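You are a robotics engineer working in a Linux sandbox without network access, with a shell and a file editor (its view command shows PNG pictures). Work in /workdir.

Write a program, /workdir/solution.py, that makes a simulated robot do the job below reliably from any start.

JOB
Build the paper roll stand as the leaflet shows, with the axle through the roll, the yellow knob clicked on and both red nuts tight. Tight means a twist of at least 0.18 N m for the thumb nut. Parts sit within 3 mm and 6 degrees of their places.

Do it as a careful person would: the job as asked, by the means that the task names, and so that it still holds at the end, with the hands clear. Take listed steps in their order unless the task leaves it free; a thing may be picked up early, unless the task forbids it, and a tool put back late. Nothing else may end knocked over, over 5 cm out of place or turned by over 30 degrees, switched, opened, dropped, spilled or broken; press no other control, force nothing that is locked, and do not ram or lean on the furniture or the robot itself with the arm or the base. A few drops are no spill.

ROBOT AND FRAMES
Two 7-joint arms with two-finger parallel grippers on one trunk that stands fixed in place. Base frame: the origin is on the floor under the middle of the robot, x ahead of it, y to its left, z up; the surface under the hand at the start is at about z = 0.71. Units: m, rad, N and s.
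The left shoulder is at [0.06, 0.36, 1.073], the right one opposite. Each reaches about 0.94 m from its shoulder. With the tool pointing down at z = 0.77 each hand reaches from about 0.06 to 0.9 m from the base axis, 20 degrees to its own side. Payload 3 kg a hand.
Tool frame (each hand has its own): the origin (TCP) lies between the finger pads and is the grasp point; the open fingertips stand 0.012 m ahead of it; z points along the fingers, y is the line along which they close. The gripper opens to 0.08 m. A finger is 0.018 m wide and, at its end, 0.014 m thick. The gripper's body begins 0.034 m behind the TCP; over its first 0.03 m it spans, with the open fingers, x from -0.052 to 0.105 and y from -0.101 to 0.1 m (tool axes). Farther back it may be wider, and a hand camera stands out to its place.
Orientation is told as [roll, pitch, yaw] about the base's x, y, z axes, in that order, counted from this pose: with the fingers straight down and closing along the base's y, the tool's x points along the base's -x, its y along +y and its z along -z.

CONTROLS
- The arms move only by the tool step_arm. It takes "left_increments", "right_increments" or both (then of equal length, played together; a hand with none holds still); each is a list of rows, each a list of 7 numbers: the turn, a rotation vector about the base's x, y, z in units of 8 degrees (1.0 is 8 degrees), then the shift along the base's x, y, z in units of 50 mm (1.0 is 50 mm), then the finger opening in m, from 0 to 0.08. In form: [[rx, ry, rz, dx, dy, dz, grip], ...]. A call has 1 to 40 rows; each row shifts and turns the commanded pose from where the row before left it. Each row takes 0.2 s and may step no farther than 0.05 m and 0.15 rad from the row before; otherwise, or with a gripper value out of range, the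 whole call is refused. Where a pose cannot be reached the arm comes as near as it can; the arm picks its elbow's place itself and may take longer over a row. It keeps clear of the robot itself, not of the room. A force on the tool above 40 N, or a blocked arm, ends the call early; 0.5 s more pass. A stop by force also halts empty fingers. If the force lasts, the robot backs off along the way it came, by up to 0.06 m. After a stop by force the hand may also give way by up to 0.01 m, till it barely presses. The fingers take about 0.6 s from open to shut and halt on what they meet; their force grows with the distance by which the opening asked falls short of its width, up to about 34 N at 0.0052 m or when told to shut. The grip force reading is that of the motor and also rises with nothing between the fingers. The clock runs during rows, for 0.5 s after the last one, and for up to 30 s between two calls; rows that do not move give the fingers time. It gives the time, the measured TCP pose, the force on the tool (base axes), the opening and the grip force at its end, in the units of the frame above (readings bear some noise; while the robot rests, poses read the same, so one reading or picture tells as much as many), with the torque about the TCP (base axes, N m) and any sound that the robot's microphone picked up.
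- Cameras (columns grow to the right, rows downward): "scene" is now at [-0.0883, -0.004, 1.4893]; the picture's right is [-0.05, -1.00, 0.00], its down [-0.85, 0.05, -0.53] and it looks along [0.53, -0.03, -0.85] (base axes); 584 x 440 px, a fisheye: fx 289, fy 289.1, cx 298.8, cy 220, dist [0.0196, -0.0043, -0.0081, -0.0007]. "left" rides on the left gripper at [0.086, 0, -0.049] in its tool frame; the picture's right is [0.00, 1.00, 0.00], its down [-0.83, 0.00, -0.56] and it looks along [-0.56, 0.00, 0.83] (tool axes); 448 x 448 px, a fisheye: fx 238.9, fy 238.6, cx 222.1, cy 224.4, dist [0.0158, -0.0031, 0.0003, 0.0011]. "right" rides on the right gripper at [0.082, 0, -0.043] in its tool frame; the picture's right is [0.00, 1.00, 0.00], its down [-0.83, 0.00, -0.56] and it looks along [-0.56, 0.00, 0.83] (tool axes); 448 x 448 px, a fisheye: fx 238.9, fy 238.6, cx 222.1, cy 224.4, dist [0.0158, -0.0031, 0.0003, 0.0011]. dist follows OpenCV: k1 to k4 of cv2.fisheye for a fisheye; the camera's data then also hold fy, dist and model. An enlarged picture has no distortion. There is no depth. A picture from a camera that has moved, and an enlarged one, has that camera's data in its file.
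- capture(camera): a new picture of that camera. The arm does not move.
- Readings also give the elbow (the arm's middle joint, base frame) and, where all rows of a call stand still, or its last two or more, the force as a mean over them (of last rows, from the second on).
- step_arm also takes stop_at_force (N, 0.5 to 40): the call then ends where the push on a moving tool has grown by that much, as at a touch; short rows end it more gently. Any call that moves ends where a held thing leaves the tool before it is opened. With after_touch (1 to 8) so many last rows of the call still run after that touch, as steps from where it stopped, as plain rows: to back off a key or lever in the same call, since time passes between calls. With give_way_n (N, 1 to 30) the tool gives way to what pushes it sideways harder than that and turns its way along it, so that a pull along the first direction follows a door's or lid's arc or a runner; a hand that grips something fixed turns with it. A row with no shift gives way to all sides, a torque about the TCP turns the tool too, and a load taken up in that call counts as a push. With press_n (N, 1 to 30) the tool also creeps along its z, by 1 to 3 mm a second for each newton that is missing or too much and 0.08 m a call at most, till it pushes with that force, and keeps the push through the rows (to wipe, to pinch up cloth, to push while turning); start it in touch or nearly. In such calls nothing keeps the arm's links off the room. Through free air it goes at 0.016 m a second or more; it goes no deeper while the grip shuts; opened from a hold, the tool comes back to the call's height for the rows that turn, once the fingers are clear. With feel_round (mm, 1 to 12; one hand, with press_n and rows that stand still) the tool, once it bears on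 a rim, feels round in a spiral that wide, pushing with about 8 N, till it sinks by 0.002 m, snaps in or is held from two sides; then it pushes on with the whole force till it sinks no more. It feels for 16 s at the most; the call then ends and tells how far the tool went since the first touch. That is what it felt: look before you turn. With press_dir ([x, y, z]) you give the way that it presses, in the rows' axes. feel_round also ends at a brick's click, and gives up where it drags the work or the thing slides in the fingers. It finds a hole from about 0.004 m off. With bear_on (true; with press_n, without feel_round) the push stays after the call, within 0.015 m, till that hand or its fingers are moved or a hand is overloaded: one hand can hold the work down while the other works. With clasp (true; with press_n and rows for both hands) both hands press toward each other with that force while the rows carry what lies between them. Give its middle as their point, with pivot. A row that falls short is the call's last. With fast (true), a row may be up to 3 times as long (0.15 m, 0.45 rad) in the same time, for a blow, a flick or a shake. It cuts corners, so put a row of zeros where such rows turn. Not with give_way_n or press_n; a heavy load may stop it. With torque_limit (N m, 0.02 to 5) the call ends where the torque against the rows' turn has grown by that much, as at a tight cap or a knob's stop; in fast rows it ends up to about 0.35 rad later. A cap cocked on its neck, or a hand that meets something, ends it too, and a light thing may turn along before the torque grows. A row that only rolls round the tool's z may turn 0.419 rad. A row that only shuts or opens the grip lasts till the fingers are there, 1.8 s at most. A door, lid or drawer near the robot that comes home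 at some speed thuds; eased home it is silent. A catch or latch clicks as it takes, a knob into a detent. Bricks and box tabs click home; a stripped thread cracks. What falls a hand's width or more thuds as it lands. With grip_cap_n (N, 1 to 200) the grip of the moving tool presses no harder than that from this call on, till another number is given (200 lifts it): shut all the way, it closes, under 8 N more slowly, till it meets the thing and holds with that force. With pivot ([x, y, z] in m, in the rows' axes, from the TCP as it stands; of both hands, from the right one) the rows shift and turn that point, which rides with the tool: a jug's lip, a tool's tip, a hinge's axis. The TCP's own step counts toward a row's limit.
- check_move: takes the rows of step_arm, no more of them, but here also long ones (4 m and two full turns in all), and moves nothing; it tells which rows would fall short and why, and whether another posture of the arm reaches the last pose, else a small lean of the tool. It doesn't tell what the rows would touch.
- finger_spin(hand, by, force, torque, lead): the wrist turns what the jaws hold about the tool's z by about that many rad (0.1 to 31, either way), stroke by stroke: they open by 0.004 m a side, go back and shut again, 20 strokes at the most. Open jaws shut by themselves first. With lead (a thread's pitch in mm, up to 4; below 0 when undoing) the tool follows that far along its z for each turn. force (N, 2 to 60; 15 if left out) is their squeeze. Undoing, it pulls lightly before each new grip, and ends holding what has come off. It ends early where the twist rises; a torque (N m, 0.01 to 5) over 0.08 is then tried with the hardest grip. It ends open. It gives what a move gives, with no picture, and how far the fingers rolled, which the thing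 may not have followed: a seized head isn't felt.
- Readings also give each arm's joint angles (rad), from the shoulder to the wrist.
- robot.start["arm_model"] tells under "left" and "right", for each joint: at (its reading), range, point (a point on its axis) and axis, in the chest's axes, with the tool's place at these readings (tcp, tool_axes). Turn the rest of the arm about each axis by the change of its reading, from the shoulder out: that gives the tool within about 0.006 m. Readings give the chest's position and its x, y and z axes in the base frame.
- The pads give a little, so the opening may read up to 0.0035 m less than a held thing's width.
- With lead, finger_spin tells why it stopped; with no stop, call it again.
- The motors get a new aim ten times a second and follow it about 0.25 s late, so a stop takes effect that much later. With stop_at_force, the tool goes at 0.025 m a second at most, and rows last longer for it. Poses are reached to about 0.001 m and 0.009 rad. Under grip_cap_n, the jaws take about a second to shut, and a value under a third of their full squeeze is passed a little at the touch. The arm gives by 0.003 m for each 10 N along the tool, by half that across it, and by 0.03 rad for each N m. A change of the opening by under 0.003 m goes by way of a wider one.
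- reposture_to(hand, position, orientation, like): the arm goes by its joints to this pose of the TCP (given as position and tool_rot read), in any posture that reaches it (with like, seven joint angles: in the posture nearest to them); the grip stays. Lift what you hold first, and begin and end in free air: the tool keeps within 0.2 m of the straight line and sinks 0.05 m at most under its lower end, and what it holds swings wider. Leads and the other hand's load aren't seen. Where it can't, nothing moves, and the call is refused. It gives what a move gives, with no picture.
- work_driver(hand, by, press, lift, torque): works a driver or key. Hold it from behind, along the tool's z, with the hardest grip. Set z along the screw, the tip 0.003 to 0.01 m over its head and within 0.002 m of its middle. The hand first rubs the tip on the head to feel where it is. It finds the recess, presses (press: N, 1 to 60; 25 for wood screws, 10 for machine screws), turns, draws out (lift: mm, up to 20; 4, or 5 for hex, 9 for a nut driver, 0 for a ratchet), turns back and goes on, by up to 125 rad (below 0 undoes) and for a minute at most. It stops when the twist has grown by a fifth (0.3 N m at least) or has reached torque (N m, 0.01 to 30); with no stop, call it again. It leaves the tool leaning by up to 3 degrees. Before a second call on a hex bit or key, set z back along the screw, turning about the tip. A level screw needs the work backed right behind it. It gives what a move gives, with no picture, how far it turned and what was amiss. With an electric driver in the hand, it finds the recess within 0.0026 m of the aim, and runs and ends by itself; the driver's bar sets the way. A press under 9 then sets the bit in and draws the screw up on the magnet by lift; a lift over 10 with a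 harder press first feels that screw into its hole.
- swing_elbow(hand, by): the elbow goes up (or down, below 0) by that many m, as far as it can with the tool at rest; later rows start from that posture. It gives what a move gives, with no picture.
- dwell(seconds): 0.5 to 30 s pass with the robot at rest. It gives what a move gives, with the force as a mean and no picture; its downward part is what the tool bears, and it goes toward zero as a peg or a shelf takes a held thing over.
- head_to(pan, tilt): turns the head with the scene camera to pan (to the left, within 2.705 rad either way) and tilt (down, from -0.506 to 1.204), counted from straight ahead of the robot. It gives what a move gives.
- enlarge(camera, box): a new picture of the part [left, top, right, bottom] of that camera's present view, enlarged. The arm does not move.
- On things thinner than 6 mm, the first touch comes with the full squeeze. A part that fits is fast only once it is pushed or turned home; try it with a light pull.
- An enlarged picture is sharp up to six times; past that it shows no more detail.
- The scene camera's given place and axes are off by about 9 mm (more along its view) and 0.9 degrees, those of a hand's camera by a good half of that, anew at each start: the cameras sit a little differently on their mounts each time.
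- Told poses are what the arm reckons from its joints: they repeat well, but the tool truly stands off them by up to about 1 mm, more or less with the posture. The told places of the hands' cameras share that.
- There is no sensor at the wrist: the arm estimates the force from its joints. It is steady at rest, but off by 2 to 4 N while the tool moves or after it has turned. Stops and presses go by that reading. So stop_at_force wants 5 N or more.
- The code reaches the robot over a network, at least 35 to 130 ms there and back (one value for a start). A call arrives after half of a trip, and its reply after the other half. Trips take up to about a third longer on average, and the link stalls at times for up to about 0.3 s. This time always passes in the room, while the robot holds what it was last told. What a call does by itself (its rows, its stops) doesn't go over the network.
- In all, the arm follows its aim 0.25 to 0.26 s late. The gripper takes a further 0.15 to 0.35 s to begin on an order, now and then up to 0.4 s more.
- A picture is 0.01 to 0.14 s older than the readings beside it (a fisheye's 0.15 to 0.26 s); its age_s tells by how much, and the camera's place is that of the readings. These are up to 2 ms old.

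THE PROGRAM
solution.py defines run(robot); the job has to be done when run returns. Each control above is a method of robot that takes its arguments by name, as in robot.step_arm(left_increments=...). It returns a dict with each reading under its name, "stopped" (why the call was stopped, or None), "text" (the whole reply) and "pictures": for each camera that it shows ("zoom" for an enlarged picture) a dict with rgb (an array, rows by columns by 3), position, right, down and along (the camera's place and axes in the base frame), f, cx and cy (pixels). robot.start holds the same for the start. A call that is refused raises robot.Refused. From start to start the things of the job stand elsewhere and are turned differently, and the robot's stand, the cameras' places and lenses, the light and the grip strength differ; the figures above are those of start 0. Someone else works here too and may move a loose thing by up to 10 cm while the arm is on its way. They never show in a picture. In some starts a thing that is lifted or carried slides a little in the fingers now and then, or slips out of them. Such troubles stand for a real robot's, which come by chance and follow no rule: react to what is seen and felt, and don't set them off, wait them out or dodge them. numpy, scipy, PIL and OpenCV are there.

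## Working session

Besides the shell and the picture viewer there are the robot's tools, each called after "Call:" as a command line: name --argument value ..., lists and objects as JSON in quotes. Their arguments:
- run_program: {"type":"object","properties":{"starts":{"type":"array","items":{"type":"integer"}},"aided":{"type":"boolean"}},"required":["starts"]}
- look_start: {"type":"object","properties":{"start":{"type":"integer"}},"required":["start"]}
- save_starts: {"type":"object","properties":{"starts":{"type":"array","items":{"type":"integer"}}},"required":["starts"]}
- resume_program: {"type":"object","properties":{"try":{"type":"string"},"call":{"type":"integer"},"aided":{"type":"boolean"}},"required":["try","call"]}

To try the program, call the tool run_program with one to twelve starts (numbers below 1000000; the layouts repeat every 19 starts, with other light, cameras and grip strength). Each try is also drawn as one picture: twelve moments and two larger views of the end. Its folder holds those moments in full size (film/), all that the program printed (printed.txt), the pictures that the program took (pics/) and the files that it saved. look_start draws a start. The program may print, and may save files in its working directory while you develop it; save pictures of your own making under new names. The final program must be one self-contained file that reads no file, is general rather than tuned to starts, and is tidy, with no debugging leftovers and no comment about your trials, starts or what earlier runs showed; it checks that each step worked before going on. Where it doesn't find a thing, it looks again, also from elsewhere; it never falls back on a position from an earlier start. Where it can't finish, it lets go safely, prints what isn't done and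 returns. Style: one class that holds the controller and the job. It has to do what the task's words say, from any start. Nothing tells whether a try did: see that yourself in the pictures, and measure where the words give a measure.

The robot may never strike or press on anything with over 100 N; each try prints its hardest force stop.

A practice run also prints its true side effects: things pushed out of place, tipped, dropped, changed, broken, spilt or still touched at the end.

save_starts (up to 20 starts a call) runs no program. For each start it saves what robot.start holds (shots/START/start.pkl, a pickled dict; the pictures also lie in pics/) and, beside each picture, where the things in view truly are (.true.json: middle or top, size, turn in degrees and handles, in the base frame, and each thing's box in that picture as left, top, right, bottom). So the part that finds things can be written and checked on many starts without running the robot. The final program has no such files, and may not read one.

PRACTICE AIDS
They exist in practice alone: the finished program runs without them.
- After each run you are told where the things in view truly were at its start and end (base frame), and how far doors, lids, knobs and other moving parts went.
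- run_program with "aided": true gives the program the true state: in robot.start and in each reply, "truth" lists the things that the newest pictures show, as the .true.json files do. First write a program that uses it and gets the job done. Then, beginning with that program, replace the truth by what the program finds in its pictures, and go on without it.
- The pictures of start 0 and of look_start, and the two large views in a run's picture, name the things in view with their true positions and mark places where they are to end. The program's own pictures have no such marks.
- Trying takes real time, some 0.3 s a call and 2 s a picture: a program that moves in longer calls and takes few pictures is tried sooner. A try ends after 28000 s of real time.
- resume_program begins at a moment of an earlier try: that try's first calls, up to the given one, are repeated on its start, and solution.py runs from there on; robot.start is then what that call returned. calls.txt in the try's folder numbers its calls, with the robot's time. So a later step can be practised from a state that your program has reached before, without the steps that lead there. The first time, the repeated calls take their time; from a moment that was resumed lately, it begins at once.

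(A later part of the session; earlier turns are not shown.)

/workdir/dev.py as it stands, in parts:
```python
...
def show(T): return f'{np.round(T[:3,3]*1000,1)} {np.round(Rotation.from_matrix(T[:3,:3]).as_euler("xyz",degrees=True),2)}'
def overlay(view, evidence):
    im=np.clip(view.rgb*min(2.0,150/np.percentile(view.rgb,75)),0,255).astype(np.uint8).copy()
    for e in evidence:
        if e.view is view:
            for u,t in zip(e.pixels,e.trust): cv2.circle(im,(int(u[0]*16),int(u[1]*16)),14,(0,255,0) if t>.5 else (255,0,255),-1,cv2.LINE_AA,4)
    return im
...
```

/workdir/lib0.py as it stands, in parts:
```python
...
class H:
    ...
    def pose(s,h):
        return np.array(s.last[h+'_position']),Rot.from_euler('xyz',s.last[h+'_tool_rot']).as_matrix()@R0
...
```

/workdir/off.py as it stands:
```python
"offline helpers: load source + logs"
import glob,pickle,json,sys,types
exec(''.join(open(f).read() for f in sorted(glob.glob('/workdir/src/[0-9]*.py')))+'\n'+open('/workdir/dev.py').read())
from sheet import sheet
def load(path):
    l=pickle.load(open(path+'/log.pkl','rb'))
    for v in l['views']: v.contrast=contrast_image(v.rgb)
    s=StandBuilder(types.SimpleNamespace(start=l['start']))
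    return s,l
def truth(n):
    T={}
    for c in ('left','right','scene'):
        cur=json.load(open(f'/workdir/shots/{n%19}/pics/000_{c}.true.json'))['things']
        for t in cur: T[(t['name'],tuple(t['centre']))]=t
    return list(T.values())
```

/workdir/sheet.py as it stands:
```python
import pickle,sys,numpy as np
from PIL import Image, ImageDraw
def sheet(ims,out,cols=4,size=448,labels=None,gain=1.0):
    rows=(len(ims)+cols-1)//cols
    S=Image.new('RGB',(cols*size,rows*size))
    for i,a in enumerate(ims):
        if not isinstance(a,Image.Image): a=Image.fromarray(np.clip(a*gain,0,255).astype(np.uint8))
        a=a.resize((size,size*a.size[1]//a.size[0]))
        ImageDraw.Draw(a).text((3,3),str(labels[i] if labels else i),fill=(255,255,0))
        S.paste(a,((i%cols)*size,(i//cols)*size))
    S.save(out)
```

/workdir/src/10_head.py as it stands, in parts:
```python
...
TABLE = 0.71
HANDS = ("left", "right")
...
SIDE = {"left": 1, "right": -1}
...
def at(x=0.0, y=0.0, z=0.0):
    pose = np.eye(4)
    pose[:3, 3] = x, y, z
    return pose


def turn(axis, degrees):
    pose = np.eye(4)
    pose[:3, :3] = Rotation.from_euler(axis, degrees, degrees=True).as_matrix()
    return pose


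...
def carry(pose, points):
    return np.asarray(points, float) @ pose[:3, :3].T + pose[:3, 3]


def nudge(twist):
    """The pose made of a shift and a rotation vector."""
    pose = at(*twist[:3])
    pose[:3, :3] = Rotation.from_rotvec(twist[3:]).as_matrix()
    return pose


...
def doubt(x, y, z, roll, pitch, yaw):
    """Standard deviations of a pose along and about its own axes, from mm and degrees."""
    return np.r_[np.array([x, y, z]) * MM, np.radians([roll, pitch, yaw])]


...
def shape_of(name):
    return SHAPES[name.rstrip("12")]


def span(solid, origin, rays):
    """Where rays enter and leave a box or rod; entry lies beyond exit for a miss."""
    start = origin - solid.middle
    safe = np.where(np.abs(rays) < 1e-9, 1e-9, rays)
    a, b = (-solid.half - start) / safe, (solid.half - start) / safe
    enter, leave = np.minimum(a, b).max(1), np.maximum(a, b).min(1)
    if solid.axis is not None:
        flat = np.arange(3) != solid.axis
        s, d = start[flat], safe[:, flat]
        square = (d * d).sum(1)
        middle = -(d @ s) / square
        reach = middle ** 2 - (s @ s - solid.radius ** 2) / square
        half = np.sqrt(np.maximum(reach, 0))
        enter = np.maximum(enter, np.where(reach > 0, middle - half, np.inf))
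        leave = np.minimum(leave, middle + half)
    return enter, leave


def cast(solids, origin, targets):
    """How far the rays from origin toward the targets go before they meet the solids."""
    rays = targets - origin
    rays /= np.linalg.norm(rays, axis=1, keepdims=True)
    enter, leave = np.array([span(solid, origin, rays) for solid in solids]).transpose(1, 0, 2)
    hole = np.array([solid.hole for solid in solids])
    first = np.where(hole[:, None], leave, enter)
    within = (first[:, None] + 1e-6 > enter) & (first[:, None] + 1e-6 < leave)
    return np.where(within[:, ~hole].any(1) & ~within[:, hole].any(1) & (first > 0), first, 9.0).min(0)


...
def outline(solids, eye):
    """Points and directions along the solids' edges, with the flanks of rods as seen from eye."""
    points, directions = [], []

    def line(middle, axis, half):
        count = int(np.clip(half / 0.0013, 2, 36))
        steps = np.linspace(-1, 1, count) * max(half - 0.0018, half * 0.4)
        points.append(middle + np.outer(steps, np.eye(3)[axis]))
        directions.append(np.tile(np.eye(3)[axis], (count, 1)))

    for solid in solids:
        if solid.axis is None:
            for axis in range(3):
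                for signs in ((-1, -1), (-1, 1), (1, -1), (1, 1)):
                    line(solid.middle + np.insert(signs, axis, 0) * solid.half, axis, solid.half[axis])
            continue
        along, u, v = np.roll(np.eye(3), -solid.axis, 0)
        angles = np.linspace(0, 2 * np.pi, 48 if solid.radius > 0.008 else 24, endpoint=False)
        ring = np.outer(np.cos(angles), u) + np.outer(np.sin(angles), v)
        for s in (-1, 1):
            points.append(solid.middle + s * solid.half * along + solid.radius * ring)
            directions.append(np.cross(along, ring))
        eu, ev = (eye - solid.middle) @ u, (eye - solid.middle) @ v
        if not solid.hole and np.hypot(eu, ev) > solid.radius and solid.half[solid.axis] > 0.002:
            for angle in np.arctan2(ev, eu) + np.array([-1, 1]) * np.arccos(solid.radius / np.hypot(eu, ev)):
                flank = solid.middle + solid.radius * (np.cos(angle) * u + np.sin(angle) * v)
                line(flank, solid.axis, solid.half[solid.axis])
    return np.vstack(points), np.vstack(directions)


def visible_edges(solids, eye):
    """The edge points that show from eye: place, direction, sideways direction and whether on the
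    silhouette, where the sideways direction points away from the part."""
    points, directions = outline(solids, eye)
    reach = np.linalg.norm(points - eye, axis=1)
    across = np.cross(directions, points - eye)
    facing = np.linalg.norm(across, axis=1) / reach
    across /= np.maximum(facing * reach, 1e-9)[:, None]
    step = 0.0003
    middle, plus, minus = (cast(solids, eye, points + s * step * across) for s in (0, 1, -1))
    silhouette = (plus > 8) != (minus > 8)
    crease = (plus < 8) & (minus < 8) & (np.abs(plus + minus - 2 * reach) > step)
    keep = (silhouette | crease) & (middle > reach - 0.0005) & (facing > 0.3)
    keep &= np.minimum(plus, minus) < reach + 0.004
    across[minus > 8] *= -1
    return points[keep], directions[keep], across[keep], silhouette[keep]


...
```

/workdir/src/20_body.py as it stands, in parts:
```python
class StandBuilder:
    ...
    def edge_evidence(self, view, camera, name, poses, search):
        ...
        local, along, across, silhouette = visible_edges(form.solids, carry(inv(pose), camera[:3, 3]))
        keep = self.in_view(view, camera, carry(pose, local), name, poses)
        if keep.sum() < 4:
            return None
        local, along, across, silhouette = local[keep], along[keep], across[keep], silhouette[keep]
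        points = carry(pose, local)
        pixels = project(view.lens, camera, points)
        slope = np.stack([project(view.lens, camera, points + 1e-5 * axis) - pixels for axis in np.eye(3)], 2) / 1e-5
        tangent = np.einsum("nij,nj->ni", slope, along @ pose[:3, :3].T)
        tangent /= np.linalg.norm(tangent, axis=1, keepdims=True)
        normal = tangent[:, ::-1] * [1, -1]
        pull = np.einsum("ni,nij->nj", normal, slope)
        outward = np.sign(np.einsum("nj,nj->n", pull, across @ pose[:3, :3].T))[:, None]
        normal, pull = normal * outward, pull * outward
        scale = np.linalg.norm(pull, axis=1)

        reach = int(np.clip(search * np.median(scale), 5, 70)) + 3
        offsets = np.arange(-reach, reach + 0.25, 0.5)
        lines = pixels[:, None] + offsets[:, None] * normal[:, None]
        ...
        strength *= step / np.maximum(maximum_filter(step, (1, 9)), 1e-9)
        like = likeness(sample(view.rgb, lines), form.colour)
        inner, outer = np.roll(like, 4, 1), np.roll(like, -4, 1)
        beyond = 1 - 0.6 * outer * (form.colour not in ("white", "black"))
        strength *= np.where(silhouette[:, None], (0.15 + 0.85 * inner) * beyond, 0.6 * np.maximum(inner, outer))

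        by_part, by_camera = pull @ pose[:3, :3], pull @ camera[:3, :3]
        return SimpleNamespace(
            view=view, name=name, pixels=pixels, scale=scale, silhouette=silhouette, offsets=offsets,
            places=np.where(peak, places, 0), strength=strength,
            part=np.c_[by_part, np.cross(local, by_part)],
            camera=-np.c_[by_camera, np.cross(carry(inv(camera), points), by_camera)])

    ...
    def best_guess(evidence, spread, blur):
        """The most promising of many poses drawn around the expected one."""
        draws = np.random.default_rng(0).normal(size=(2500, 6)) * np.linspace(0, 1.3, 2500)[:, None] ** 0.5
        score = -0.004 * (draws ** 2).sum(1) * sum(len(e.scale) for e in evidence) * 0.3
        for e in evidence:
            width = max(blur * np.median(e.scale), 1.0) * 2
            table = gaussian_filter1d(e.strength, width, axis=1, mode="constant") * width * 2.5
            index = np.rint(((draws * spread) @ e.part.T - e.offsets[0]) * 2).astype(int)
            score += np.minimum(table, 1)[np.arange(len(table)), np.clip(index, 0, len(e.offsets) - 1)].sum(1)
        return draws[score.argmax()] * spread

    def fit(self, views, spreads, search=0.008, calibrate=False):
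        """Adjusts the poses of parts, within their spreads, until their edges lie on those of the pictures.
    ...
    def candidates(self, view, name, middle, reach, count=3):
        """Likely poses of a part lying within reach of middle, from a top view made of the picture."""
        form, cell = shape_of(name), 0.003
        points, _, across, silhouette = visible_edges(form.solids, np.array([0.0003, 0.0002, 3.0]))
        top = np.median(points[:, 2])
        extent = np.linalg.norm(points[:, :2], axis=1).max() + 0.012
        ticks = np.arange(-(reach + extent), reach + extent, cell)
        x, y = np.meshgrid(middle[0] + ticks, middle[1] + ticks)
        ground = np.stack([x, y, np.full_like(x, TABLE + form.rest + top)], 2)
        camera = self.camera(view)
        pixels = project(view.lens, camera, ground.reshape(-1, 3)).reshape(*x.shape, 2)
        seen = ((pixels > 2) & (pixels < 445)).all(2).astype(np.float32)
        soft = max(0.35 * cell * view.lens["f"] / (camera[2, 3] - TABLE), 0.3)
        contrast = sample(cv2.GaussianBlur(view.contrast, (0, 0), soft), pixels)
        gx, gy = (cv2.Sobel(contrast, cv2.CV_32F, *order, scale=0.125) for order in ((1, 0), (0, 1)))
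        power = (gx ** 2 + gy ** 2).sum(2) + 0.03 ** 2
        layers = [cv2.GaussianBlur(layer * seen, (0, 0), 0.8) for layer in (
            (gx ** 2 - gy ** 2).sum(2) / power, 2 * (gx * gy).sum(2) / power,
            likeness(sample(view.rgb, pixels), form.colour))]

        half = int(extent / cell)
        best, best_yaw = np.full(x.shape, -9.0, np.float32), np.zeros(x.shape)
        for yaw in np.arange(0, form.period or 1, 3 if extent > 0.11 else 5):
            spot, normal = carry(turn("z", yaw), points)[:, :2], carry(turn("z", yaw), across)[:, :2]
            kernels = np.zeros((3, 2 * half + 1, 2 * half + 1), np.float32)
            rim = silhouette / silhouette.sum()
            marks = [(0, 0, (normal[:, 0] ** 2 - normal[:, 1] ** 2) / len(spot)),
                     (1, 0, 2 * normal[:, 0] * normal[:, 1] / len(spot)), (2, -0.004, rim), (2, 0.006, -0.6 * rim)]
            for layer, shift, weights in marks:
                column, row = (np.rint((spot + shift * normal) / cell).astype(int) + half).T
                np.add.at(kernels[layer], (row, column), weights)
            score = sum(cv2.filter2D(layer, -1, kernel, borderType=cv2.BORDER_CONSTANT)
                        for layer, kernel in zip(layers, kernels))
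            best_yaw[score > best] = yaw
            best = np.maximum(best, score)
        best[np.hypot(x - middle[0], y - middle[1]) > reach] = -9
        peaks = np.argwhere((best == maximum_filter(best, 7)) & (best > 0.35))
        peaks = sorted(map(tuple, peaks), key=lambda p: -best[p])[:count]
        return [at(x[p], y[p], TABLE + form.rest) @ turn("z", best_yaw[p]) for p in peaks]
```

```bash
cd /workdir && cat > o2.py <<'EOF'
exec(open('off.py').read())
ims=[]
for n in (0,3,9,11,13,16):
    s,l=load(f'runs/006_start{n}'); T=truth(n); V=l['views']
    b=[t for t in T if 'board' in t['name']][0]
    print('start',n,b['centre'],b['yaw'])
    B=at(*b['centre'][:2],.73)@turn('z',b['yaw'])@at(.004,-.003)
    for vs in ([2,3,4],[5,6,7],[2,3,4,5,6,7]):
        s.where={'board':B}; s.correction={h:np.eye(4) for h in HANDS}
        t0=time.time()
        q=s.fit([V[i] for i in vs],{'board':doubt(8,8,1,.2,.2,3)},0.02,calibrate=True)
        print(' ',vs,f"{q['board']:.2f}",show(s.where['board']),' L',show(s.correction['left']),' R',show(s.correction['right']),f'{time.time()-t0:.1f}s')
    if n in (0,11): ims+=[overlay(V[i],s.evidence) for i in range(2,8)]
sheet(ims,'tmp/a.png',4,448)
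EOF
python3 o2.py
```

```text
start 0 [0.476, -0.011, 0.731] -7.0
  [2, 3, 4] 0.82 [475.4 -11.4 729.5] [ 0.03 -0.14 -6.8 ]  L [-1.5 -2.3 -4.8] [ 0.02 -0.55 -0.29]  R [0. 0. 0.] [0. 0. 0.] 0.1s
  [5, 6, 7] 0.82 [476.6 -10.1 730. ] [-0.13 -0.13 -6.79]  L [0. 0. 0.] [0. 0. 0.]  R [  0.8   0.2 -20.3] [0.47 0.23 0.06] 0.1s
  [2, 3, 4, 5, 6, 7] 0.82 [475.9 -10.8 729.7] [-0.05 -0.19 -6.84]  L [-0.9 -2.3 -5. ] [-0.05 -0.59 -0.25]  R [  0.4  -0.7 -20.3] [0.41 0.24 0.1 ] 0.2s
start 3 [0.41, 0.107, 0.731] 75.0
  [2, 3, 4] 0.82 [410.9 106.7 730. ] [-0.22 -0.15 75.15]  L [-0.8  2.3 -5.2] [ 0.95 -0.35  0.08]  R [0. 0. 0.] [0. 0. 0.] 0.1s
  [5, 6, 7] 0.77 [410.  106.8 729.9] [-0.2  -0.18 74.91]  L [0. 0. 0.] [0. 0. 0.]  R [-3.3  8.5 -4.6] [-0.02 -0.24  0.69] 0.1s
  [2, 3, 4, 5, 6, 7] 0.80 [410.5 106.8 729.9] [-0.27 -0.2  75.  ]  L [-0.7  2.  -5.3] [ 0.95 -0.37  0.23]  R [-3.7  8.6 -4.5] [-0.06 -0.17  0.61] 0.2s
start 9 [0.521, 0.015, 0.731] -172.0
  [2, 3, 4] 0.79 [521.7  15.2 729.6] [  -0.19   -0.06 -171.94]  L [ 3.3  4.4 -5.9] [ 0.14 -0.19  0.55]  R [0. 0. 0.] [0. 0. 0.] 0.1s
  [5, 6, 7] 0.77 [520.5  13.8 729.8] [   0.05    0.05 -172.44]  L [0. 0. 0.] [0. 0. 0.]  R [ 3.3  3.6 -8. ] [-0.14 -0.11  0.3 ] 0.1s
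  [2, 3, 4, 5, 6, 7] 0.78 [521.1  14.6 729.3] [  -0.08   -0.02 -172.16]  L [ 3.7  3.7 -5.6] [ 0.08 -0.36  0.73]  R [ 2.7  3.5 -7.2] [-0.18  0.06  0.08] 0.2s
start 11 [0.707, 0.017, 0.731] 167.0
  [2, 3, 4] 0.77 [707.2  17.4 729.7] [ -0.31  -0.01 166.45]  L [  2.2   3.  -12.5] [0.37 0.01 0.43]  R [0. 0. 0.] [0. 0. 0.] 0.1s
  [5, 6, 7] 0.77 [707.5  17.4 729.9] [ -0.09   0.14 166.6 ]  L [0. 0. 0.] [0. 0. 0.]  R [ 0.5 -0.4  1.9] [0.43 0.28 0.23] 0.1s
  [2, 3, 4, 5, 6, 7] 0.77 [707.3  17.4 729.7] [ -0.26   0.09 166.5 ]  L [  2.2   2.6 -12.5] [0.28 0.03 0.38]  R [ 0.4 -0.7  2.1] [0.43 0.29 0.35] 0.2s
start 13 [0.455, -0.045, 0.731] -168.0
  [2, 3, 4] 0.80 [455.6 -44.5 729.6] [  -0.12   -0.08 -168.17]  L [-1.7  1.4 -5.1] [0.14 0.17 0.12]  R [0. 0. 0.] [0. 0. 0.] 0.1s
  [5, 6, 7] 0.78 [455.9 -45.8 730. ] [  -0.05   -0.04 -168.2 ]  L [0. 0. 0.] [0. 0. 0.]  R [ 4.7 -1.2  3.9] [ 0.18 -0.1   0.96] 0.1s
  [2, 3, 4, 5, 6, 7] 0.79 [455.8 -45.1 729.4] [  -0.11   -0.09 -168.21]  L [-2.   1.5 -4.8] [0.14 0.14 0.15]  R [ 5.  -1.4  4.4] [ 0.2  -0.06  0.99] 0.2s
start 16 [0.582, -0.009, 0.731] -8.0
  [2, 3, 4] 0.82 [581.5  -7.1 729.6] [ 0.05 -0.13 -8.48]  L [ 5.8 -4.   1.1] [-0.25  0.23  0.04]  R [0. 0. 0.] [0. 0. 0.] 0.1s
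  [5, 6, 7] 0.81 [583.3  -8.1 729.8] [-0.11 -0.15 -8.04]  L [0. 0. 0.] [0. 0. 0.]  R [8.2 2.7 5.8] [-0.04  0.04  0.13] 0.1s
  [2, 3, 4, 5, 6, 7] 0.81 [582.4  -7.7 729.3] [-0.03 -0.15 -8.4 ]  L [ 5.4 -4.1  1.7] [-0.33  0.26 -0.03]  R [8.9 2.  6.1] [-0.04 -0.04  0.47] 0.2s
```

View /workdir/tmp/a.png

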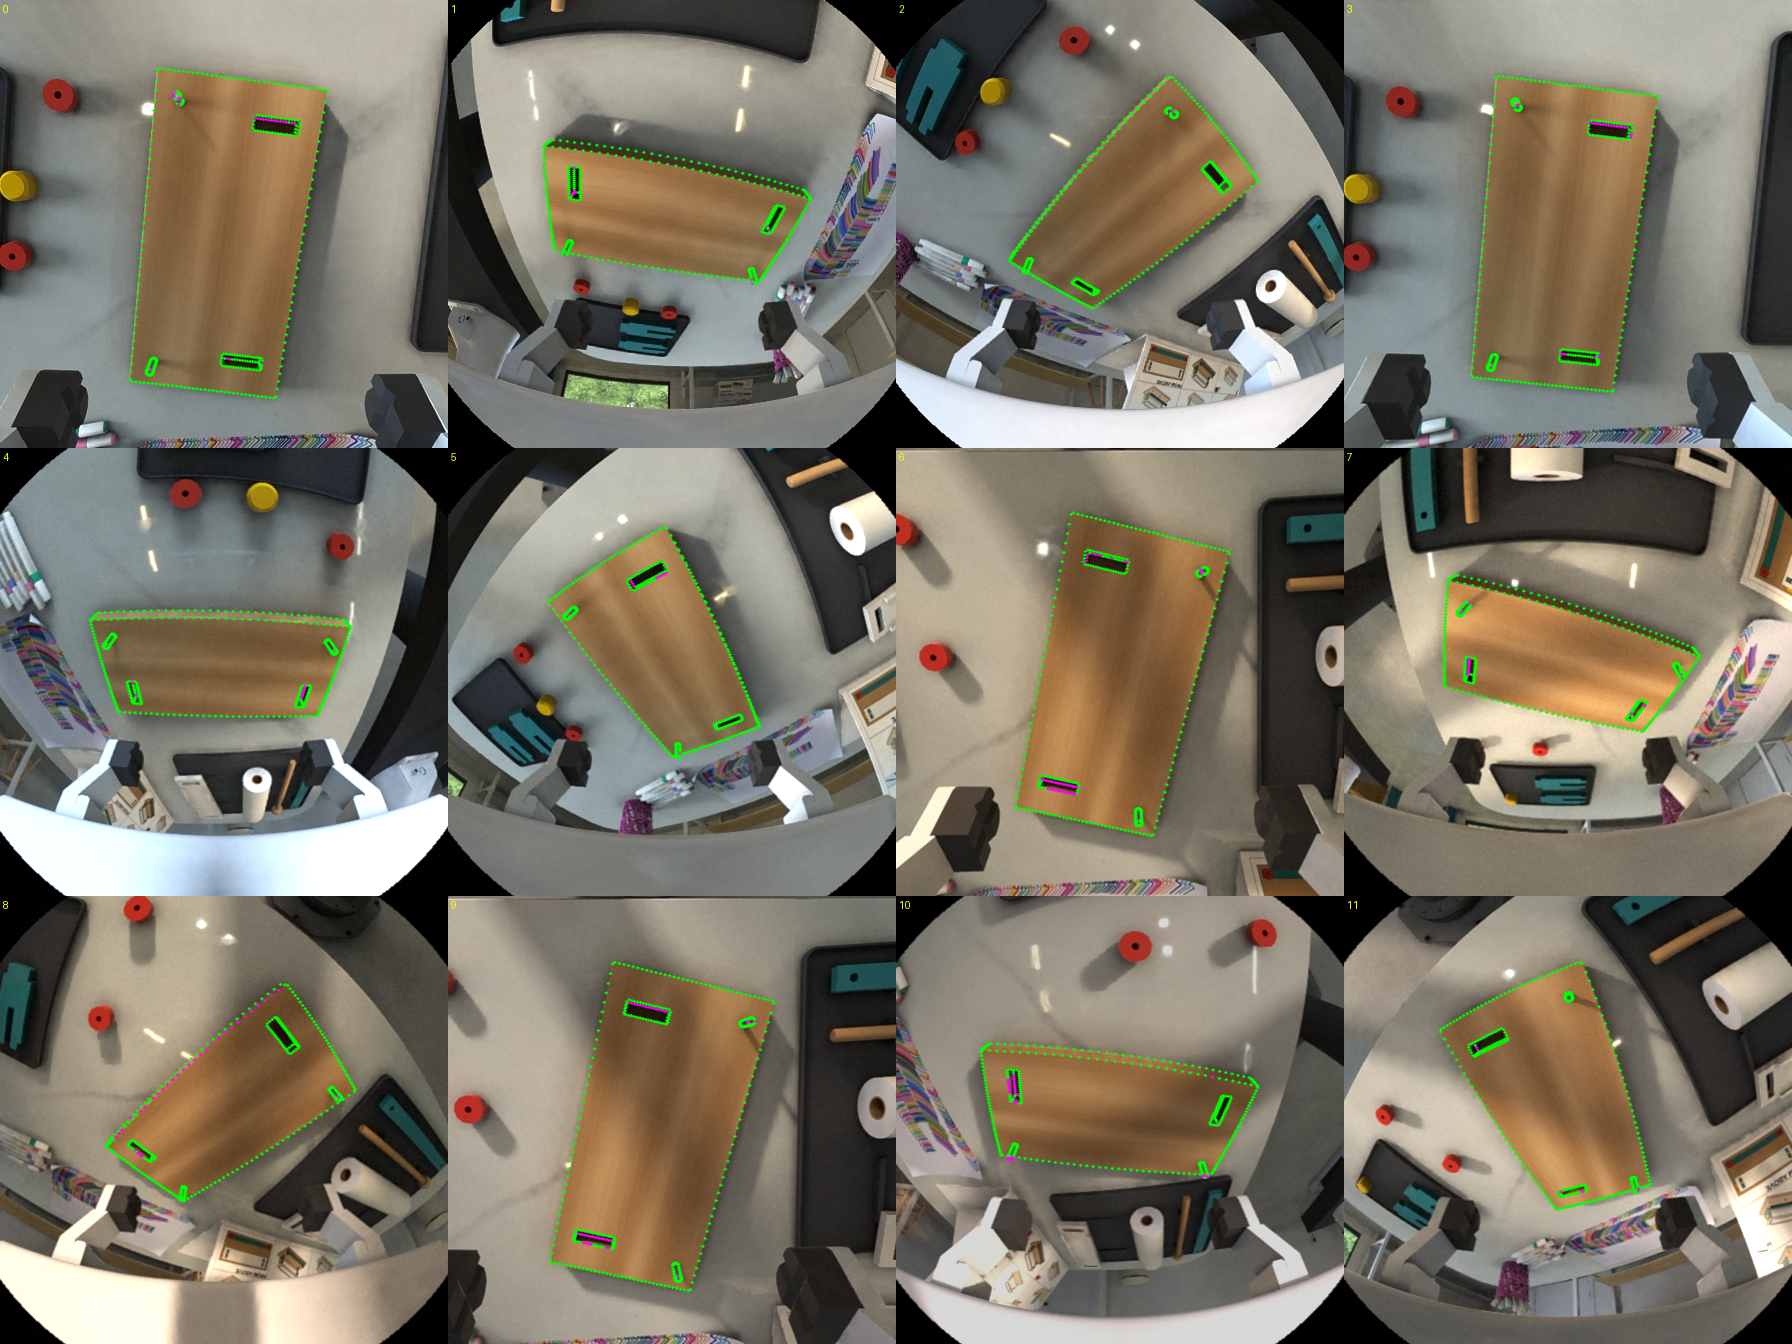

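```bash
cd /workdir && python3 - <<'EOF'
import re
h=open('src/10_head.py').read()
h=h.replace('''    """Points and directions along the solids' edges, with the flanks of rods as seen from eye."""''','''    """Points on the solids' edges and the steps between them, with the flanks of rods as seen from eye."""''')
h=h.replace("directions.append(np.tile(np.eye(3)[axis], (count, 1)))","directions.append(np.tile(np.eye(3)[axis] * 2 * half / count, (count, 1)))")
h=h.replace("directions.append(np.cross(along, ring))","directions.append(np.cross(along, ring) * solid.radius * angles[1])")
h=h.replace('''    facing = np.linalg.norm(across, axis=1) / reach
    across /= np.maximum(facing * reach, 1e-9)[:, None]
''','''    facing = np.linalg.norm(across, axis=1) / reach / np.linalg.norm(directions, axis=1)
    across = unit(across)
''')
h=h.replace('''def nudge(twist):''','''def unit(vectors):
    return vectors / np.maximum(np.linalg.norm(vectors, axis=-1, keepdims=True), 1e-12)


def nudge(twist):''')
h=h.replace('''    rays = targets - origin
    rays /= np.linalg.norm(rays, axis=1, keepdims=True)
''','''    rays = unit(targets - origin)
''')
open('src/10_head.py','w').write(h)
b=open('src/20_body.py').read()
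b=b.replace('''        tangent = np.einsum("nij,nj->ni", slope, along @ pose[:3, :3].T)
        tangent /= np.linalg.norm(tangent, axis=1, keepdims=True)
''','''        tangent = unit(np.einsum("nij,nj->ni", slope, along @ pose[:3, :3].T))
''')
b=b.replace('''        points, _, across, silhouette = visible_edges(form.solids, np.array([0.0003, 0.0002, 3.0]))
''','''        points, along, across, silhouette = visible_edges(form.solids, np.array([0.0003, 0.0002, 3.0]))
        length = np.sqrt(np.linalg.norm(along[:, :2], axis=1))
        edge, rim = length / length.sum(), length * silhouette / (length * silhouette).sum()
''')
b=b.replace('''            rim = silhouette / silhouette.sum()
            marks = [(0, 0, (normal[:, 0] ** 2 - normal[:, 1] ** 2) / len(spot)),
                     (1, 0, 2 * normal[:, 0] * normal[:, 1] / len(spot)), (2, -0.004, rim), (2, 0.006, -0.6 * rim)]
''','''            marks = [(0, 0, (normal[:, 0] ** 2 - normal[:, 1] ** 2) * edge),
                     (1, 0, 2 * normal[:, 0] * normal[:, 1] * edge), (2, -0.004, rim), (2, 0.006, -0.6 * rim)]
''')
b=b.replace("view=view, name=name, pixels=pixels,","view=view, name=name, seen=keep.mean(), pixels=pixels,")
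b=b.replace('''        score = -0.004 * (draws ** 2).sum(1) * sum(len(e.scale) for e in evidence) * 0.3
''','''        score = -0.0012 * (draws ** 2).sum(1) * (1 + sum(len(e.scale) for e in evidence))
''')
open('src/20_body.py','w').write(b)
EOF
cat > o1.py <<'EOF'
exec(open('off.py').read())
TN={'board':'roll stand board','fork':'forked side piece','axle':'wooden axle','roll':'drawing paper roll','ledge':'pen ledge','bar':'paper clamp bar','nut':'thumb nut','knob':'axle knob','large tray':'large black parts tray','small tray':'small black parts tray'}
R={}
for n in (0,3,9,11,13,16):
    s,l=load(f'runs/006_start{n}'); T=truth(n); V=l['views']
    b=[t for t in T if 'board' in t['name']][0]
    s.where={'board':at(*b['centre'][:2],.73)@turn('z',b['yaw'])}
    s.fit(V[2:],{'board':doubt(8,8,1,.2,.2,3)},0.02,calibrate=True)
    for vi,names in ((0,['board','large tray','bar','axle','roll','ledge']),(1,['board','small tray','fork','nut','knob'])):
        v=V[vi]; ev=[]
        for name in names:
            C=s.candidates(v,name,(.5,.15*SIDE[v.hand]),.42,4)
            out=[]
            for c in C:
                s.where={name:c}
                q=s.fit([v],{name:doubt(6,6,1,.5,.5,2)},0.010)[name]
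                p=s.where[name]; ctr=carry(p,[{'fork':.0395,'axle':.1205}.get(name,0),0,0])
                tt=[t for t in T if t['name']==TN[name]]
                e=min(np.hypot(*(np.array(t['centre'][:2])-ctr[:2])) for t in tt) if tt else -.001
                E=s.evidence[0] if s.evidence else None
                out.append(f'{q:.2f},{E.trust[E.silhouette].mean():.2f},{E.seen:.1f}/{e*1000:.0f}' if E else '-')
            R.setdefault(name,[]).append(f'{n:2d} '+'  '.join(out))
for k,v in R.items(): print(k); print('\n'.join('   '+x for x in v))
EOF
python3 o1.py 2>&1 | grep -v Warn
```

```text
board
    0 0.84,0.88,1.0/2  0.42,0.49,1.0/66  0.30,0.47,1.0/106  0.37,0.53,1.0/71
    0 0.86,0.92,1.0/1  0.47,0.50,1.0/28  0.46,0.38,1.0/66  0.35,0.55,0.9/72
    3 0.83,0.90,1.0/3  0.40,0.46,1.0/31  0.38,0.54,1.0/40  0.43,0.42,1.0/72
    3 0.79,0.83,0.6/5  0.38,0.49,0.7/41  0.24,0.50,0.8/86  0.49,0.64,0.6/41
    9 0.83,0.90,0.8/3  0.37,0.49,1.0/43  0.49,0.33,0.8/301  0.31,0.52,0.7/60
    9 0.78,0.87,1.0/1  0.48,0.55,0.8/69  0.42,0.56,1.0/36  0.43,0.60,0.9/100
   11 0.82,0.88,0.5/1  0.83,0.88,0.5/1  0.47,0.50,0.8/133  0.27,0.29,0.9/303
   11 0.74,0.80,0.6/2  0.33,0.46,0.9/107  0.36,0.34,0.9/92  0.34,0.38,0.8/102
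   13 0.85,0.92,1.0/4  0.45,0.50,0.9/24  0.52,0.55,0.9/34  0.56,0.47,0.8/68
   13 0.80,0.87,1.0/3  0.39,0.51,1.0/34  0.41,0.42,1.0/70  0.33,0.49,0.9/94
   16 0.81,0.88,0.9/1  0.47,0.58,0.8/29  0.49,0.56,0.8/56  0.24,0.45,1.0/349
   16 0.85,0.90,0.8/2  0.51,0.68,0.7/31  0.41,0.46,0.9/41  0.50,0.45,1.0/70
large tray
    0 0.60,0.78,1.0/-1  0.50,0.69,1.0/-1  0.47,0.53,1.0/-1  0.46,0.44,1.0/-1
    3 0.65,0.85,1.0/2  0.50,0.52,1.0/38  0.57,0.76,0.9/88  0.48,0.59,1.0/44
    9 0.55,0.64,1.0/3  0.47,0.57,1.0/44  0.46,0.54,1.0/89  0.39,0.43,1.0/50
   11 0.54,0.60,0.9/2  0.59,0.64,0.9/42  0.48,0.64,0.9/51  0.51,0.65,0.9/24
   13 0.70,0.89,1.0/-1  0.57,0.77,1.0/-1  0.57,0.63,1.0/-1  0.56,0.73,0.9/-1
   16 0.72,0.87,1.0/-1  0.50,0.68,1.0/-1  0.48,0.65,0.9/-1  0.46,0.58,0.9/-1
bar
    0 0.87,0.90,1.0/1  0.23,0.44,1.0/327  0.26,0.51,0.7/376  0.27,0.51,0.7/362
    3 0.87,0.90,1.0/1  0.28,0.46,1.0/203  0.18,0.32,1.0/351  0.22,0.26,1.0/69
    9 0.84,0.87,1.0/2  0.22,0.34,1.0/53  0.25,0.45,0.8/284  0.20,0.32,1.0/146
   11 0.82,0.88,1.0/1  0.20,0.37,1.0/44  0.27,0.38,1.0/187  0.24,0.44,1.0/187
   13 0.86,0.90,1.0/1  0.27,0.45,1.0/167  0.26,0.42,1.0/165  0.20,0.38,1.0/283
   16 0.86,0.89,1.0/1  0.26,0.43,1.0/58  0.23,0.27,1.0/141  0.23,0.46,0.7/289
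axle
    0 0.83,0.92,1.0/1  0.56,0.64,1.0/17  0.65,0.66,1.0/18  0.35,0.56,1.0/27
    3 0.59,0.69,1.0/20  0.40,0.63,1.0/33  0.52,0.45,1.0/437  0.48,0.64,1.0/406
    9 0.49,0.53,1.0/33  0.76,0.84,1.0/2  0.61,0.57,1.0/16  0.33,0.41,1.0/33
   11 0.84,0.91,1.0/2  0.63,0.62,1.0/18  0.52,0.67,0.7/37  0.62,0.68,0.9/19
   13 0.80,0.92,1.0/2  0.64,0.63,1.0/19  0.54,0.64,1.0/16  0.34,0.54,1.0/32
   16 0.84,0.92,1.0/1  0.55,0.62,1.0/17  0.64,0.63,1.0/19  0.35,0.57,1.0/44
roll
    0 0.89,0.92,1.0/1  0.89,0.92,1.0/1  0.80,0.83,1.0/127  0.63,0.66,1.0/26
    3 0.88,0.92,1.0/3  0.88,0.92,1.0/3  0.66,0.81,0.8/558  0.58,0.69,1.0/490
    9 0.88,0.91,1.0/4  0.88,0.91,1.0/4  0.55,0.57,1.0/198  0.58,0.60,1.0/189
   11 0.89,0.92,1.0/2  0.89,0.92,1.0/2  0.79,0.82,1.0/157  0.69,0.72,1.0/143
   13 0.89,0.92,1.0/2  0.78,0.80,1.0/85  0.74,0.77,1.0/86  0.75,0.78,1.0/86
   16 0.89,0.92,1.0/3  0.83,0.85,1.0/94  0.71,0.74,1.0/93  0.77,0.80,1.0/100
ledge
    0 0.75,0.91,1.0/2  0.37,0.50,1.0/140  0.35,0.48,1.0/129  0.39,0.50,1.0/151
    3 0.76,0.83,1.0/2  0.41,0.59,1.0/321  0.36,0.48,1.0/298  0.49,0.55,0.9/433
    9 0.66,0.87,1.0/3  0.39,0.44,1.0/141  0.37,0.38,1.0/149  0.36,0.47,1.0/322
   11 0.79,0.84,1.0/3  0.36,0.41,1.0/543  0.37,0.31,0.8/723  0.43,0.49,1.0/475
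   13 0.76,0.89,1.0/2  0.53,0.60,1.0/28  0.38,0.50,1.0/91  0.36,0.56,1.0/93
   16 0.74,0.91,1.0/1  0.31,0.55,1.0/107  0.32,0.50,1.0/99  0.56,0.65,1.0/27
small tray
    0 0.65,0.88,1.0/2  0.34,0.47,1.0/89  0.39,0.46,1.0/51  0.34,0.42,1.0/58
    3 0.63,0.73,1.0/2  0.39,0.51,1.0/55  0.35,0.46,1.0/90  0.33,0.38,1.0/57
    9 0.62,0.52,1.0/-1  0.36,0.32,1.0/-1  0.54,0.67,0.9/-1  0.34,0.44,1.0/-1
   11 0.64,0.79,1.0/1  0.39,0.47,1.0/36  0.34,0.49,1.0/56  0.36,0.49,0.9/81
   13 0.69,0.89,1.0/-1  0.34,0.46,1.0/-1  0.52,0.53,1.0/-1  0.38,0.40,1.0/-1
   16 0.67,0.86,1.0/2  0.39,0.48,1.0/50  0.40,0.51,0.9/88  0.33,0.35,1.0/84
fork
    0 0.89,0.91,1.0/2  0.86,0.91,1.0/3  0.68,0.70,1.0/2  0.58,0.57,1.0/1
    3 0.84,0.89,1.0/4  0.73,0.85,1.0/3  0.69,0.71,1.0/4  0.63,0.70,1.0/4
    9 0.88,0.90,1.0/3  0.87,0.91,1.0/2  0.71,0.72,1.0/2  0.50,0.48,1.0/42
   11 0.83,0.90,1.0/3  0.85,0.88,1.0/2  0.66,0.66,1.0/2  0.45,0.44,1.0/54
   13 0.89,0.92,1.0/1  0.88,0.91,1.0/1  0.68,0.72,1.0/0  0.68,0.70,1.0/1
   16 0.85,0.89,1.0/2  0.83,0.89,1.0/3  0.66,0.71,1.0/1  0.66,0.70,1.0/2
nut
    0 0.82,0.88,1.0/1  0.81,0.91,1.0/1  0.35,0.63,1.0/68  0.23,0.41,1.0/414
    3 0.78,0.82,1.0/1  0.70,0.77,1.0/3  0.32,0.56,1.0/73
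    9 0.82,0.86,1.0/1  0.78,0.80,1.0/1  0.31,0.55,1.0/65  0.21,0.31,1.0/200
   11 0.77,0.86,1.0/3  0.74,0.91,0.4/6  0.35,0.61,1.0/229
   13 0.81,0.88,1.0/3  0.82,0.87,1.0/2  0.33,0.59,1.0/73
   16 0.84,0.89,1.0/1  0.79,0.86,1.0/2  0.28,0.50,1.0/72  0.38,0.55,0.2/354
knob
    0 0.69,0.91,1.0/1  0.23,0.56,1.0/69  0.19,0.46,1.0/94  0.20,0.44,1.0/450
    3 0.59,0.82,1.0/1  0.20,0.55,1.0/149  0.14,0.34,1.0/74  0.20,0.50,0.8/653
    9 0.69,0.82,1.0/3  0.16,0.39,1.0/81  0.14,0.34,1.0/59  0.12,0.33,1.0/216
   11 0.62,0.92,1.0/4  0.14,0.36,1.0/223  0.26,0.60,0.4/258  0.16,0.34,1.0/371
   13 0.67,0.85,1.0/1  0.16,0.39,1.0/89  0.19,0.48,1.0/76  0.21,0.40,0.5/495
   16 0.68,0.78,1.0/0  0.21,0.57,1.0/181  0.14,0.36,1.0/74  0.17,0.37,1.0/245
```

```bash
cd /workdir && python3 - <<'EOF'
b=open('src/20_body.py').read()
b=b.replace('''        top = np.median(points[:, 2])
''','''        top, centre = np.median(points[:, 2]), centre_of(name) * [1, 1, 0]
        points = points - centre
''')
b=b.replace("for yaw in np.arange(0, form.period or 1, 3 if extent > 0.11 else 5):","for yaw in np.arange(0, form.period or 1, 2 if extent > 0.11 else 5):")
b=b.replace('''        return [at(x[p], y[p], TABLE + form.rest) @ turn("z", best_yaw[p]) for p in peaks]''','''        return [at(x[p], y[p], TABLE + form.rest) @ turn("z", best_yaw[p] + flip) @ at(*-centre)
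                for p in peaks for flip in (0, 180)[:1 + (form.period == 360)]]''')
open('src/20_body.py','w').write(b)
h=open('src/10_head.py').read()
h=h.replace('''def span(solid''','''def centre_of(name):
    ends = np.array([solid.middle + s * solid.half for solid in shape_of(name).solids for s in (-1, 1)])
    return (ends.min(0) + ends.max(0)) / 2


def span(solid''')
open('src/10_head.py','w').write(h)
EOF
sed -i "s/C=s.candidates(v,name,(.5,.15\*SIDE\[v.hand\]),.42,4)/C=s.candidates(v,name,(.5,.15*SIDE[v.hand]),.42,3)/; s/\['board','large tray','bar','axle','roll','ledge'\]/['board','axle']/; s/\['board','small tray','fork','nut','knob'\]/['fork']/" o1.py; python3 o1.py 2>&1 | grep -v Warn
```

```text
board
    0 0.84,0.88,1.0/2  0.63,0.92,1.0/2  0.42,0.49,1.0/66  0.32,0.50,1.0/66  0.30,0.47,1.0/106  0.32,0.47,1.0/109
    3 0.83,0.89,1.0/3  0.64,0.90,1.0/3  0.40,0.47,1.0/31  0.39,0.46,1.0/30  0.38,0.54,1.0/39  0.40,0.54,1.0/39
    9 0.83,0.90,0.8/3  0.64,0.84,0.9/3  0.37,0.49,1.0/43  0.39,0.46,1.0/43  0.32,0.54,0.7/56  0.42,0.54,0.6/62
   11 0.83,0.88,0.5/1  0.65,0.88,0.5/1  0.82,0.88,0.5/2  0.65,0.88,0.5/0  0.47,0.50,0.8/133  0.49,0.54,0.9/131
   13 0.85,0.92,1.0/4  0.65,0.88,0.9/4  0.45,0.50,0.9/24  0.42,0.56,1.0/24  0.52,0.55,0.9/34  0.45,0.57,0.9/31
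   16 0.81,0.88,0.9/1  0.68,0.92,0.8/0  0.38,0.47,1.0/42  0.46,0.49,1.0/38  0.47,0.58,0.8/29  0.48,0.54,0.8/29
axle
    0 0.83,0.92,1.0/1  0.53,0.60,1.0/2  0.56,0.64,1.0/17  0.54,0.67,1.0/16  0.64,0.66,1.0/17  0.40,0.46,1.0/27
    3 0.82,0.92,1.0/1  0.52,0.65,1.0/1  0.59,0.69,1.0/20  0.52,0.61,1.0/22  0.40,0.63,1.0/33  0.45,0.50,1.0/42
    9 0.76,0.84,1.0/2  0.48,0.55,1.0/2  0.50,0.53,1.0/33  0.48,0.49,1.0/43  0.62,0.58,1.0/16  0.45,0.47,1.0/20
   11 0.84,0.91,1.0/2  0.52,0.59,1.0/1  0.49,0.67,0.8/32  0.52,0.56,0.9/45  0.63,0.62,1.0/18  0.40,0.44,1.0/30
   13 0.80,0.92,1.0/2  0.49,0.59,1.0/3  0.63,0.63,1.0/19  0.40,0.48,1.0/32  0.54,0.64,1.0/16  0.50,0.66,1.0/19
   16 0.84,0.92,1.0/1  0.52,0.62,1.0/3  0.55,0.63,1.0/17  0.56,0.67,1.0/17  0.64,0.62,1.0/19  0.41,0.45,1.0/30
fork
    0 0.89,0.91,1.0/2  0.58,0.57,1.0/1  0.86,0.91,1.0/3  0.68,0.70,1.0/2  0.51,0.52,1.0/56  0.22,0.20,1.0/56
    3 0.84,0.89,1.0/4  0.69,0.71,1.0/4  0.73,0.85,1.0/3  0.63,0.70,1.0/4  0.43,0.42,1.0/57  0.25,0.25,1.0/56
    9 0.87,0.91,1.0/2  0.71,0.72,1.0/2  0.88,0.90,1.0/3  0.71,0.74,1.0/2  0.46,0.46,1.0/55  0.28,0.28,1.0/54
   11 0.85,0.88,1.0/2  0.66,0.65,1.0/2  0.83,0.90,1.0/3  0.66,0.71,1.0/3  0.45,0.44,1.0/54  0.24,0.24,1.0/54
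   13 0.89,0.92,1.0/1  0.68,0.72,1.0/0  0.88,0.91,1.0/1  0.68,0.70,1.0/1  0.43,0.41,1.0/54  0.23,0.24,1.0/54
   16 0.85,0.89,1.0/2  0.66,0.71,1.0/1  0.83,0.89,1.0/3  0.66,0.70,1.0/2  0.46,0.46,1.0/41  0.24,0.25,1.0/54
```

```bash
cd /workdir && head -12 runs/006_start0/calls.txt | cut -c1-220; tail -2 runs/006_start0/calls.txt | cut -c1-200
python3 -c "
exec(open('off.py').read())
s,l=load('runs/006_start11')
from PIL import Image
a=Image.open('shots/11/pics/000_scene.png').convert('RGB')
f=sorted(glob.glob('runs/006_start11/film/*'))
print(f)
sheet([a,Image.open(f[3]).convert('RGB')],'tmp/a.png',2,700)
"
```

```text
1 2.6 s step_arm
2 2.6 s capture
3 5.2 s step_arm
4 5.3 s capture
5 8.8 s step_arm
6 8.9 s enlarge
7 13.5 s step_arm
8 13.6 s capture
9 18.6 s step_arm
10 18.6 s capture
11 22.2 s step_arm
12 25.6 s step_arm
18 36.5 s capture
19 40.1 s step_arm
['runs/006_start11/film/00_0s.png', 'runs/006_start11/film/01_5s.png', 'runs/006_start11/film/02_5s.png', 'runs/006_start11/film/03_14s.png', 'runs/006_start11/film/04_20s.png', 'runs/006_start11/film/05_20s.png', 'runs/006_start11/film/06_27s.png', 'runs/006_start11/film/07_27s.png', 'runs/006_start11/film/08_33s.png', 'runs/006_start11/film/09_38s.png', 'runs/006_start11/film/10_38s.png', 'runs/006_start11/film/11_42s.png']
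```

View /workdir/tmp/a.png

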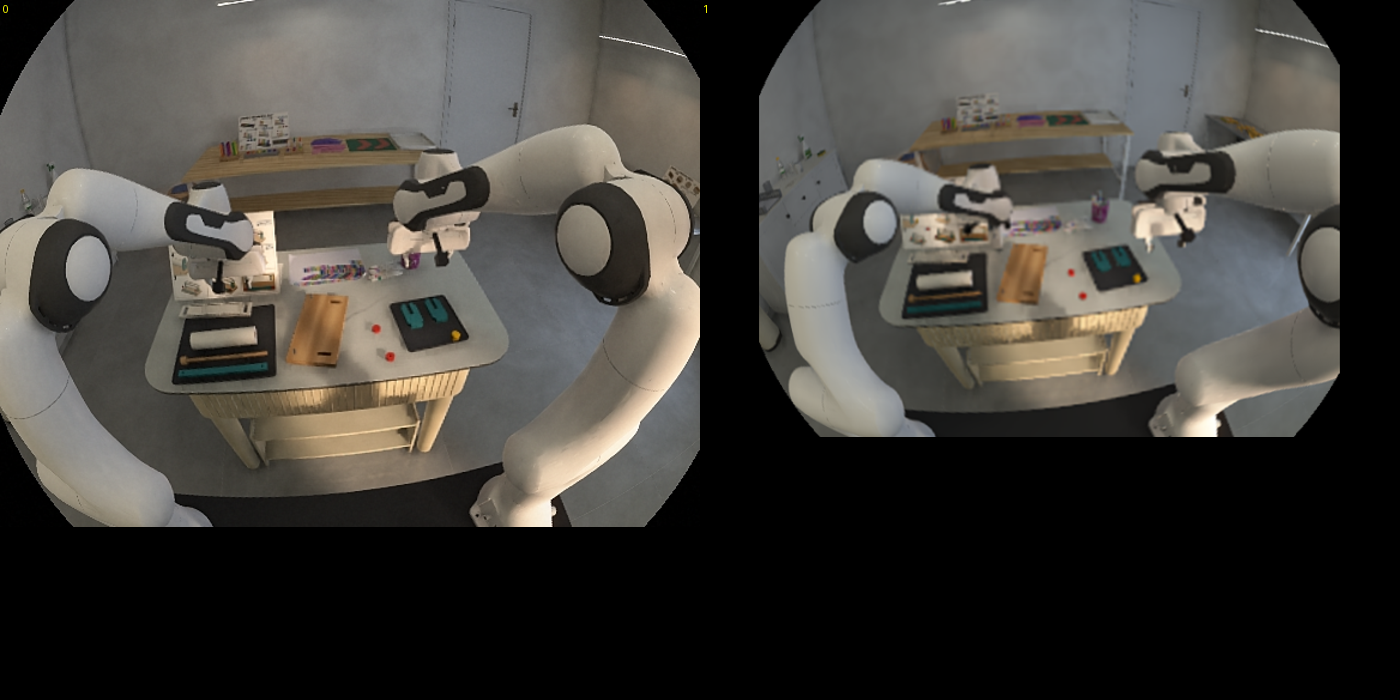

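```bash
cd /workdir && cat > o3.py <<'EOF'
exec(open('off.py').read())
im=np.full((4*400,5*400,3),255,np.uint8)
for n in range(19):
    T=truth(n); ox,oy=(n%5)*400,(n//5)*400
    P=lambda p:(int(ox+200-p[1]*310),int(oy+400-(p[0]-.1)*310-60))
    cv2.putText(im,str(n),(ox+5,oy+50),0,.8,(0,0,0),2)
    for x in (.3,.5,.7,.9): cv2.line(im,P((x,.62)),P((x,-.62)),(220,220,220),1)
    for t in T:
        c=np.array(t['centre']); nm=t['name']; sz=t['size']; yaw=t['yaw']
        if t['tilt']>60:
            if 'cap' in nm or 'marker' in nm: cv2.circle(im,P(c),3,(200,0,200),-1); continue
            sz=[sz[1],sz[2]]; yaw=(t['yaw'] if 'fork' not in nm else 90)
        col=(255,0,0) if 'nut' in nm else (220,180,0) if 'knob' in nm else (150,80,0) if 'board' in nm else (0,0,0) if 'tray' in nm else (200,0,200) if 'cap' in nm else (0,140,160)
        Q=at(*c)@turn('z',yaw)
        pts=carry(Q,np.array([[-1,-1,0],[-1,1,0],[1,1,0],[1,-1,0]])*[sz[0]/2,sz[1]/2,0])
        cv2.polylines(im,[np.array([P(p) for p in pts])],True,col,2 if 'board' in nm else 1)
        if 'board' in nm:
            for s_ in(-1,1): cv2.circle(im,P(carry(Q,[s_*.125,-.053,0])),2,col,-1)
cv2.imwrite('tmp/a.png',im[:,:,::-1])
EOF
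python3 o3.py
```

```text
(no output)
```

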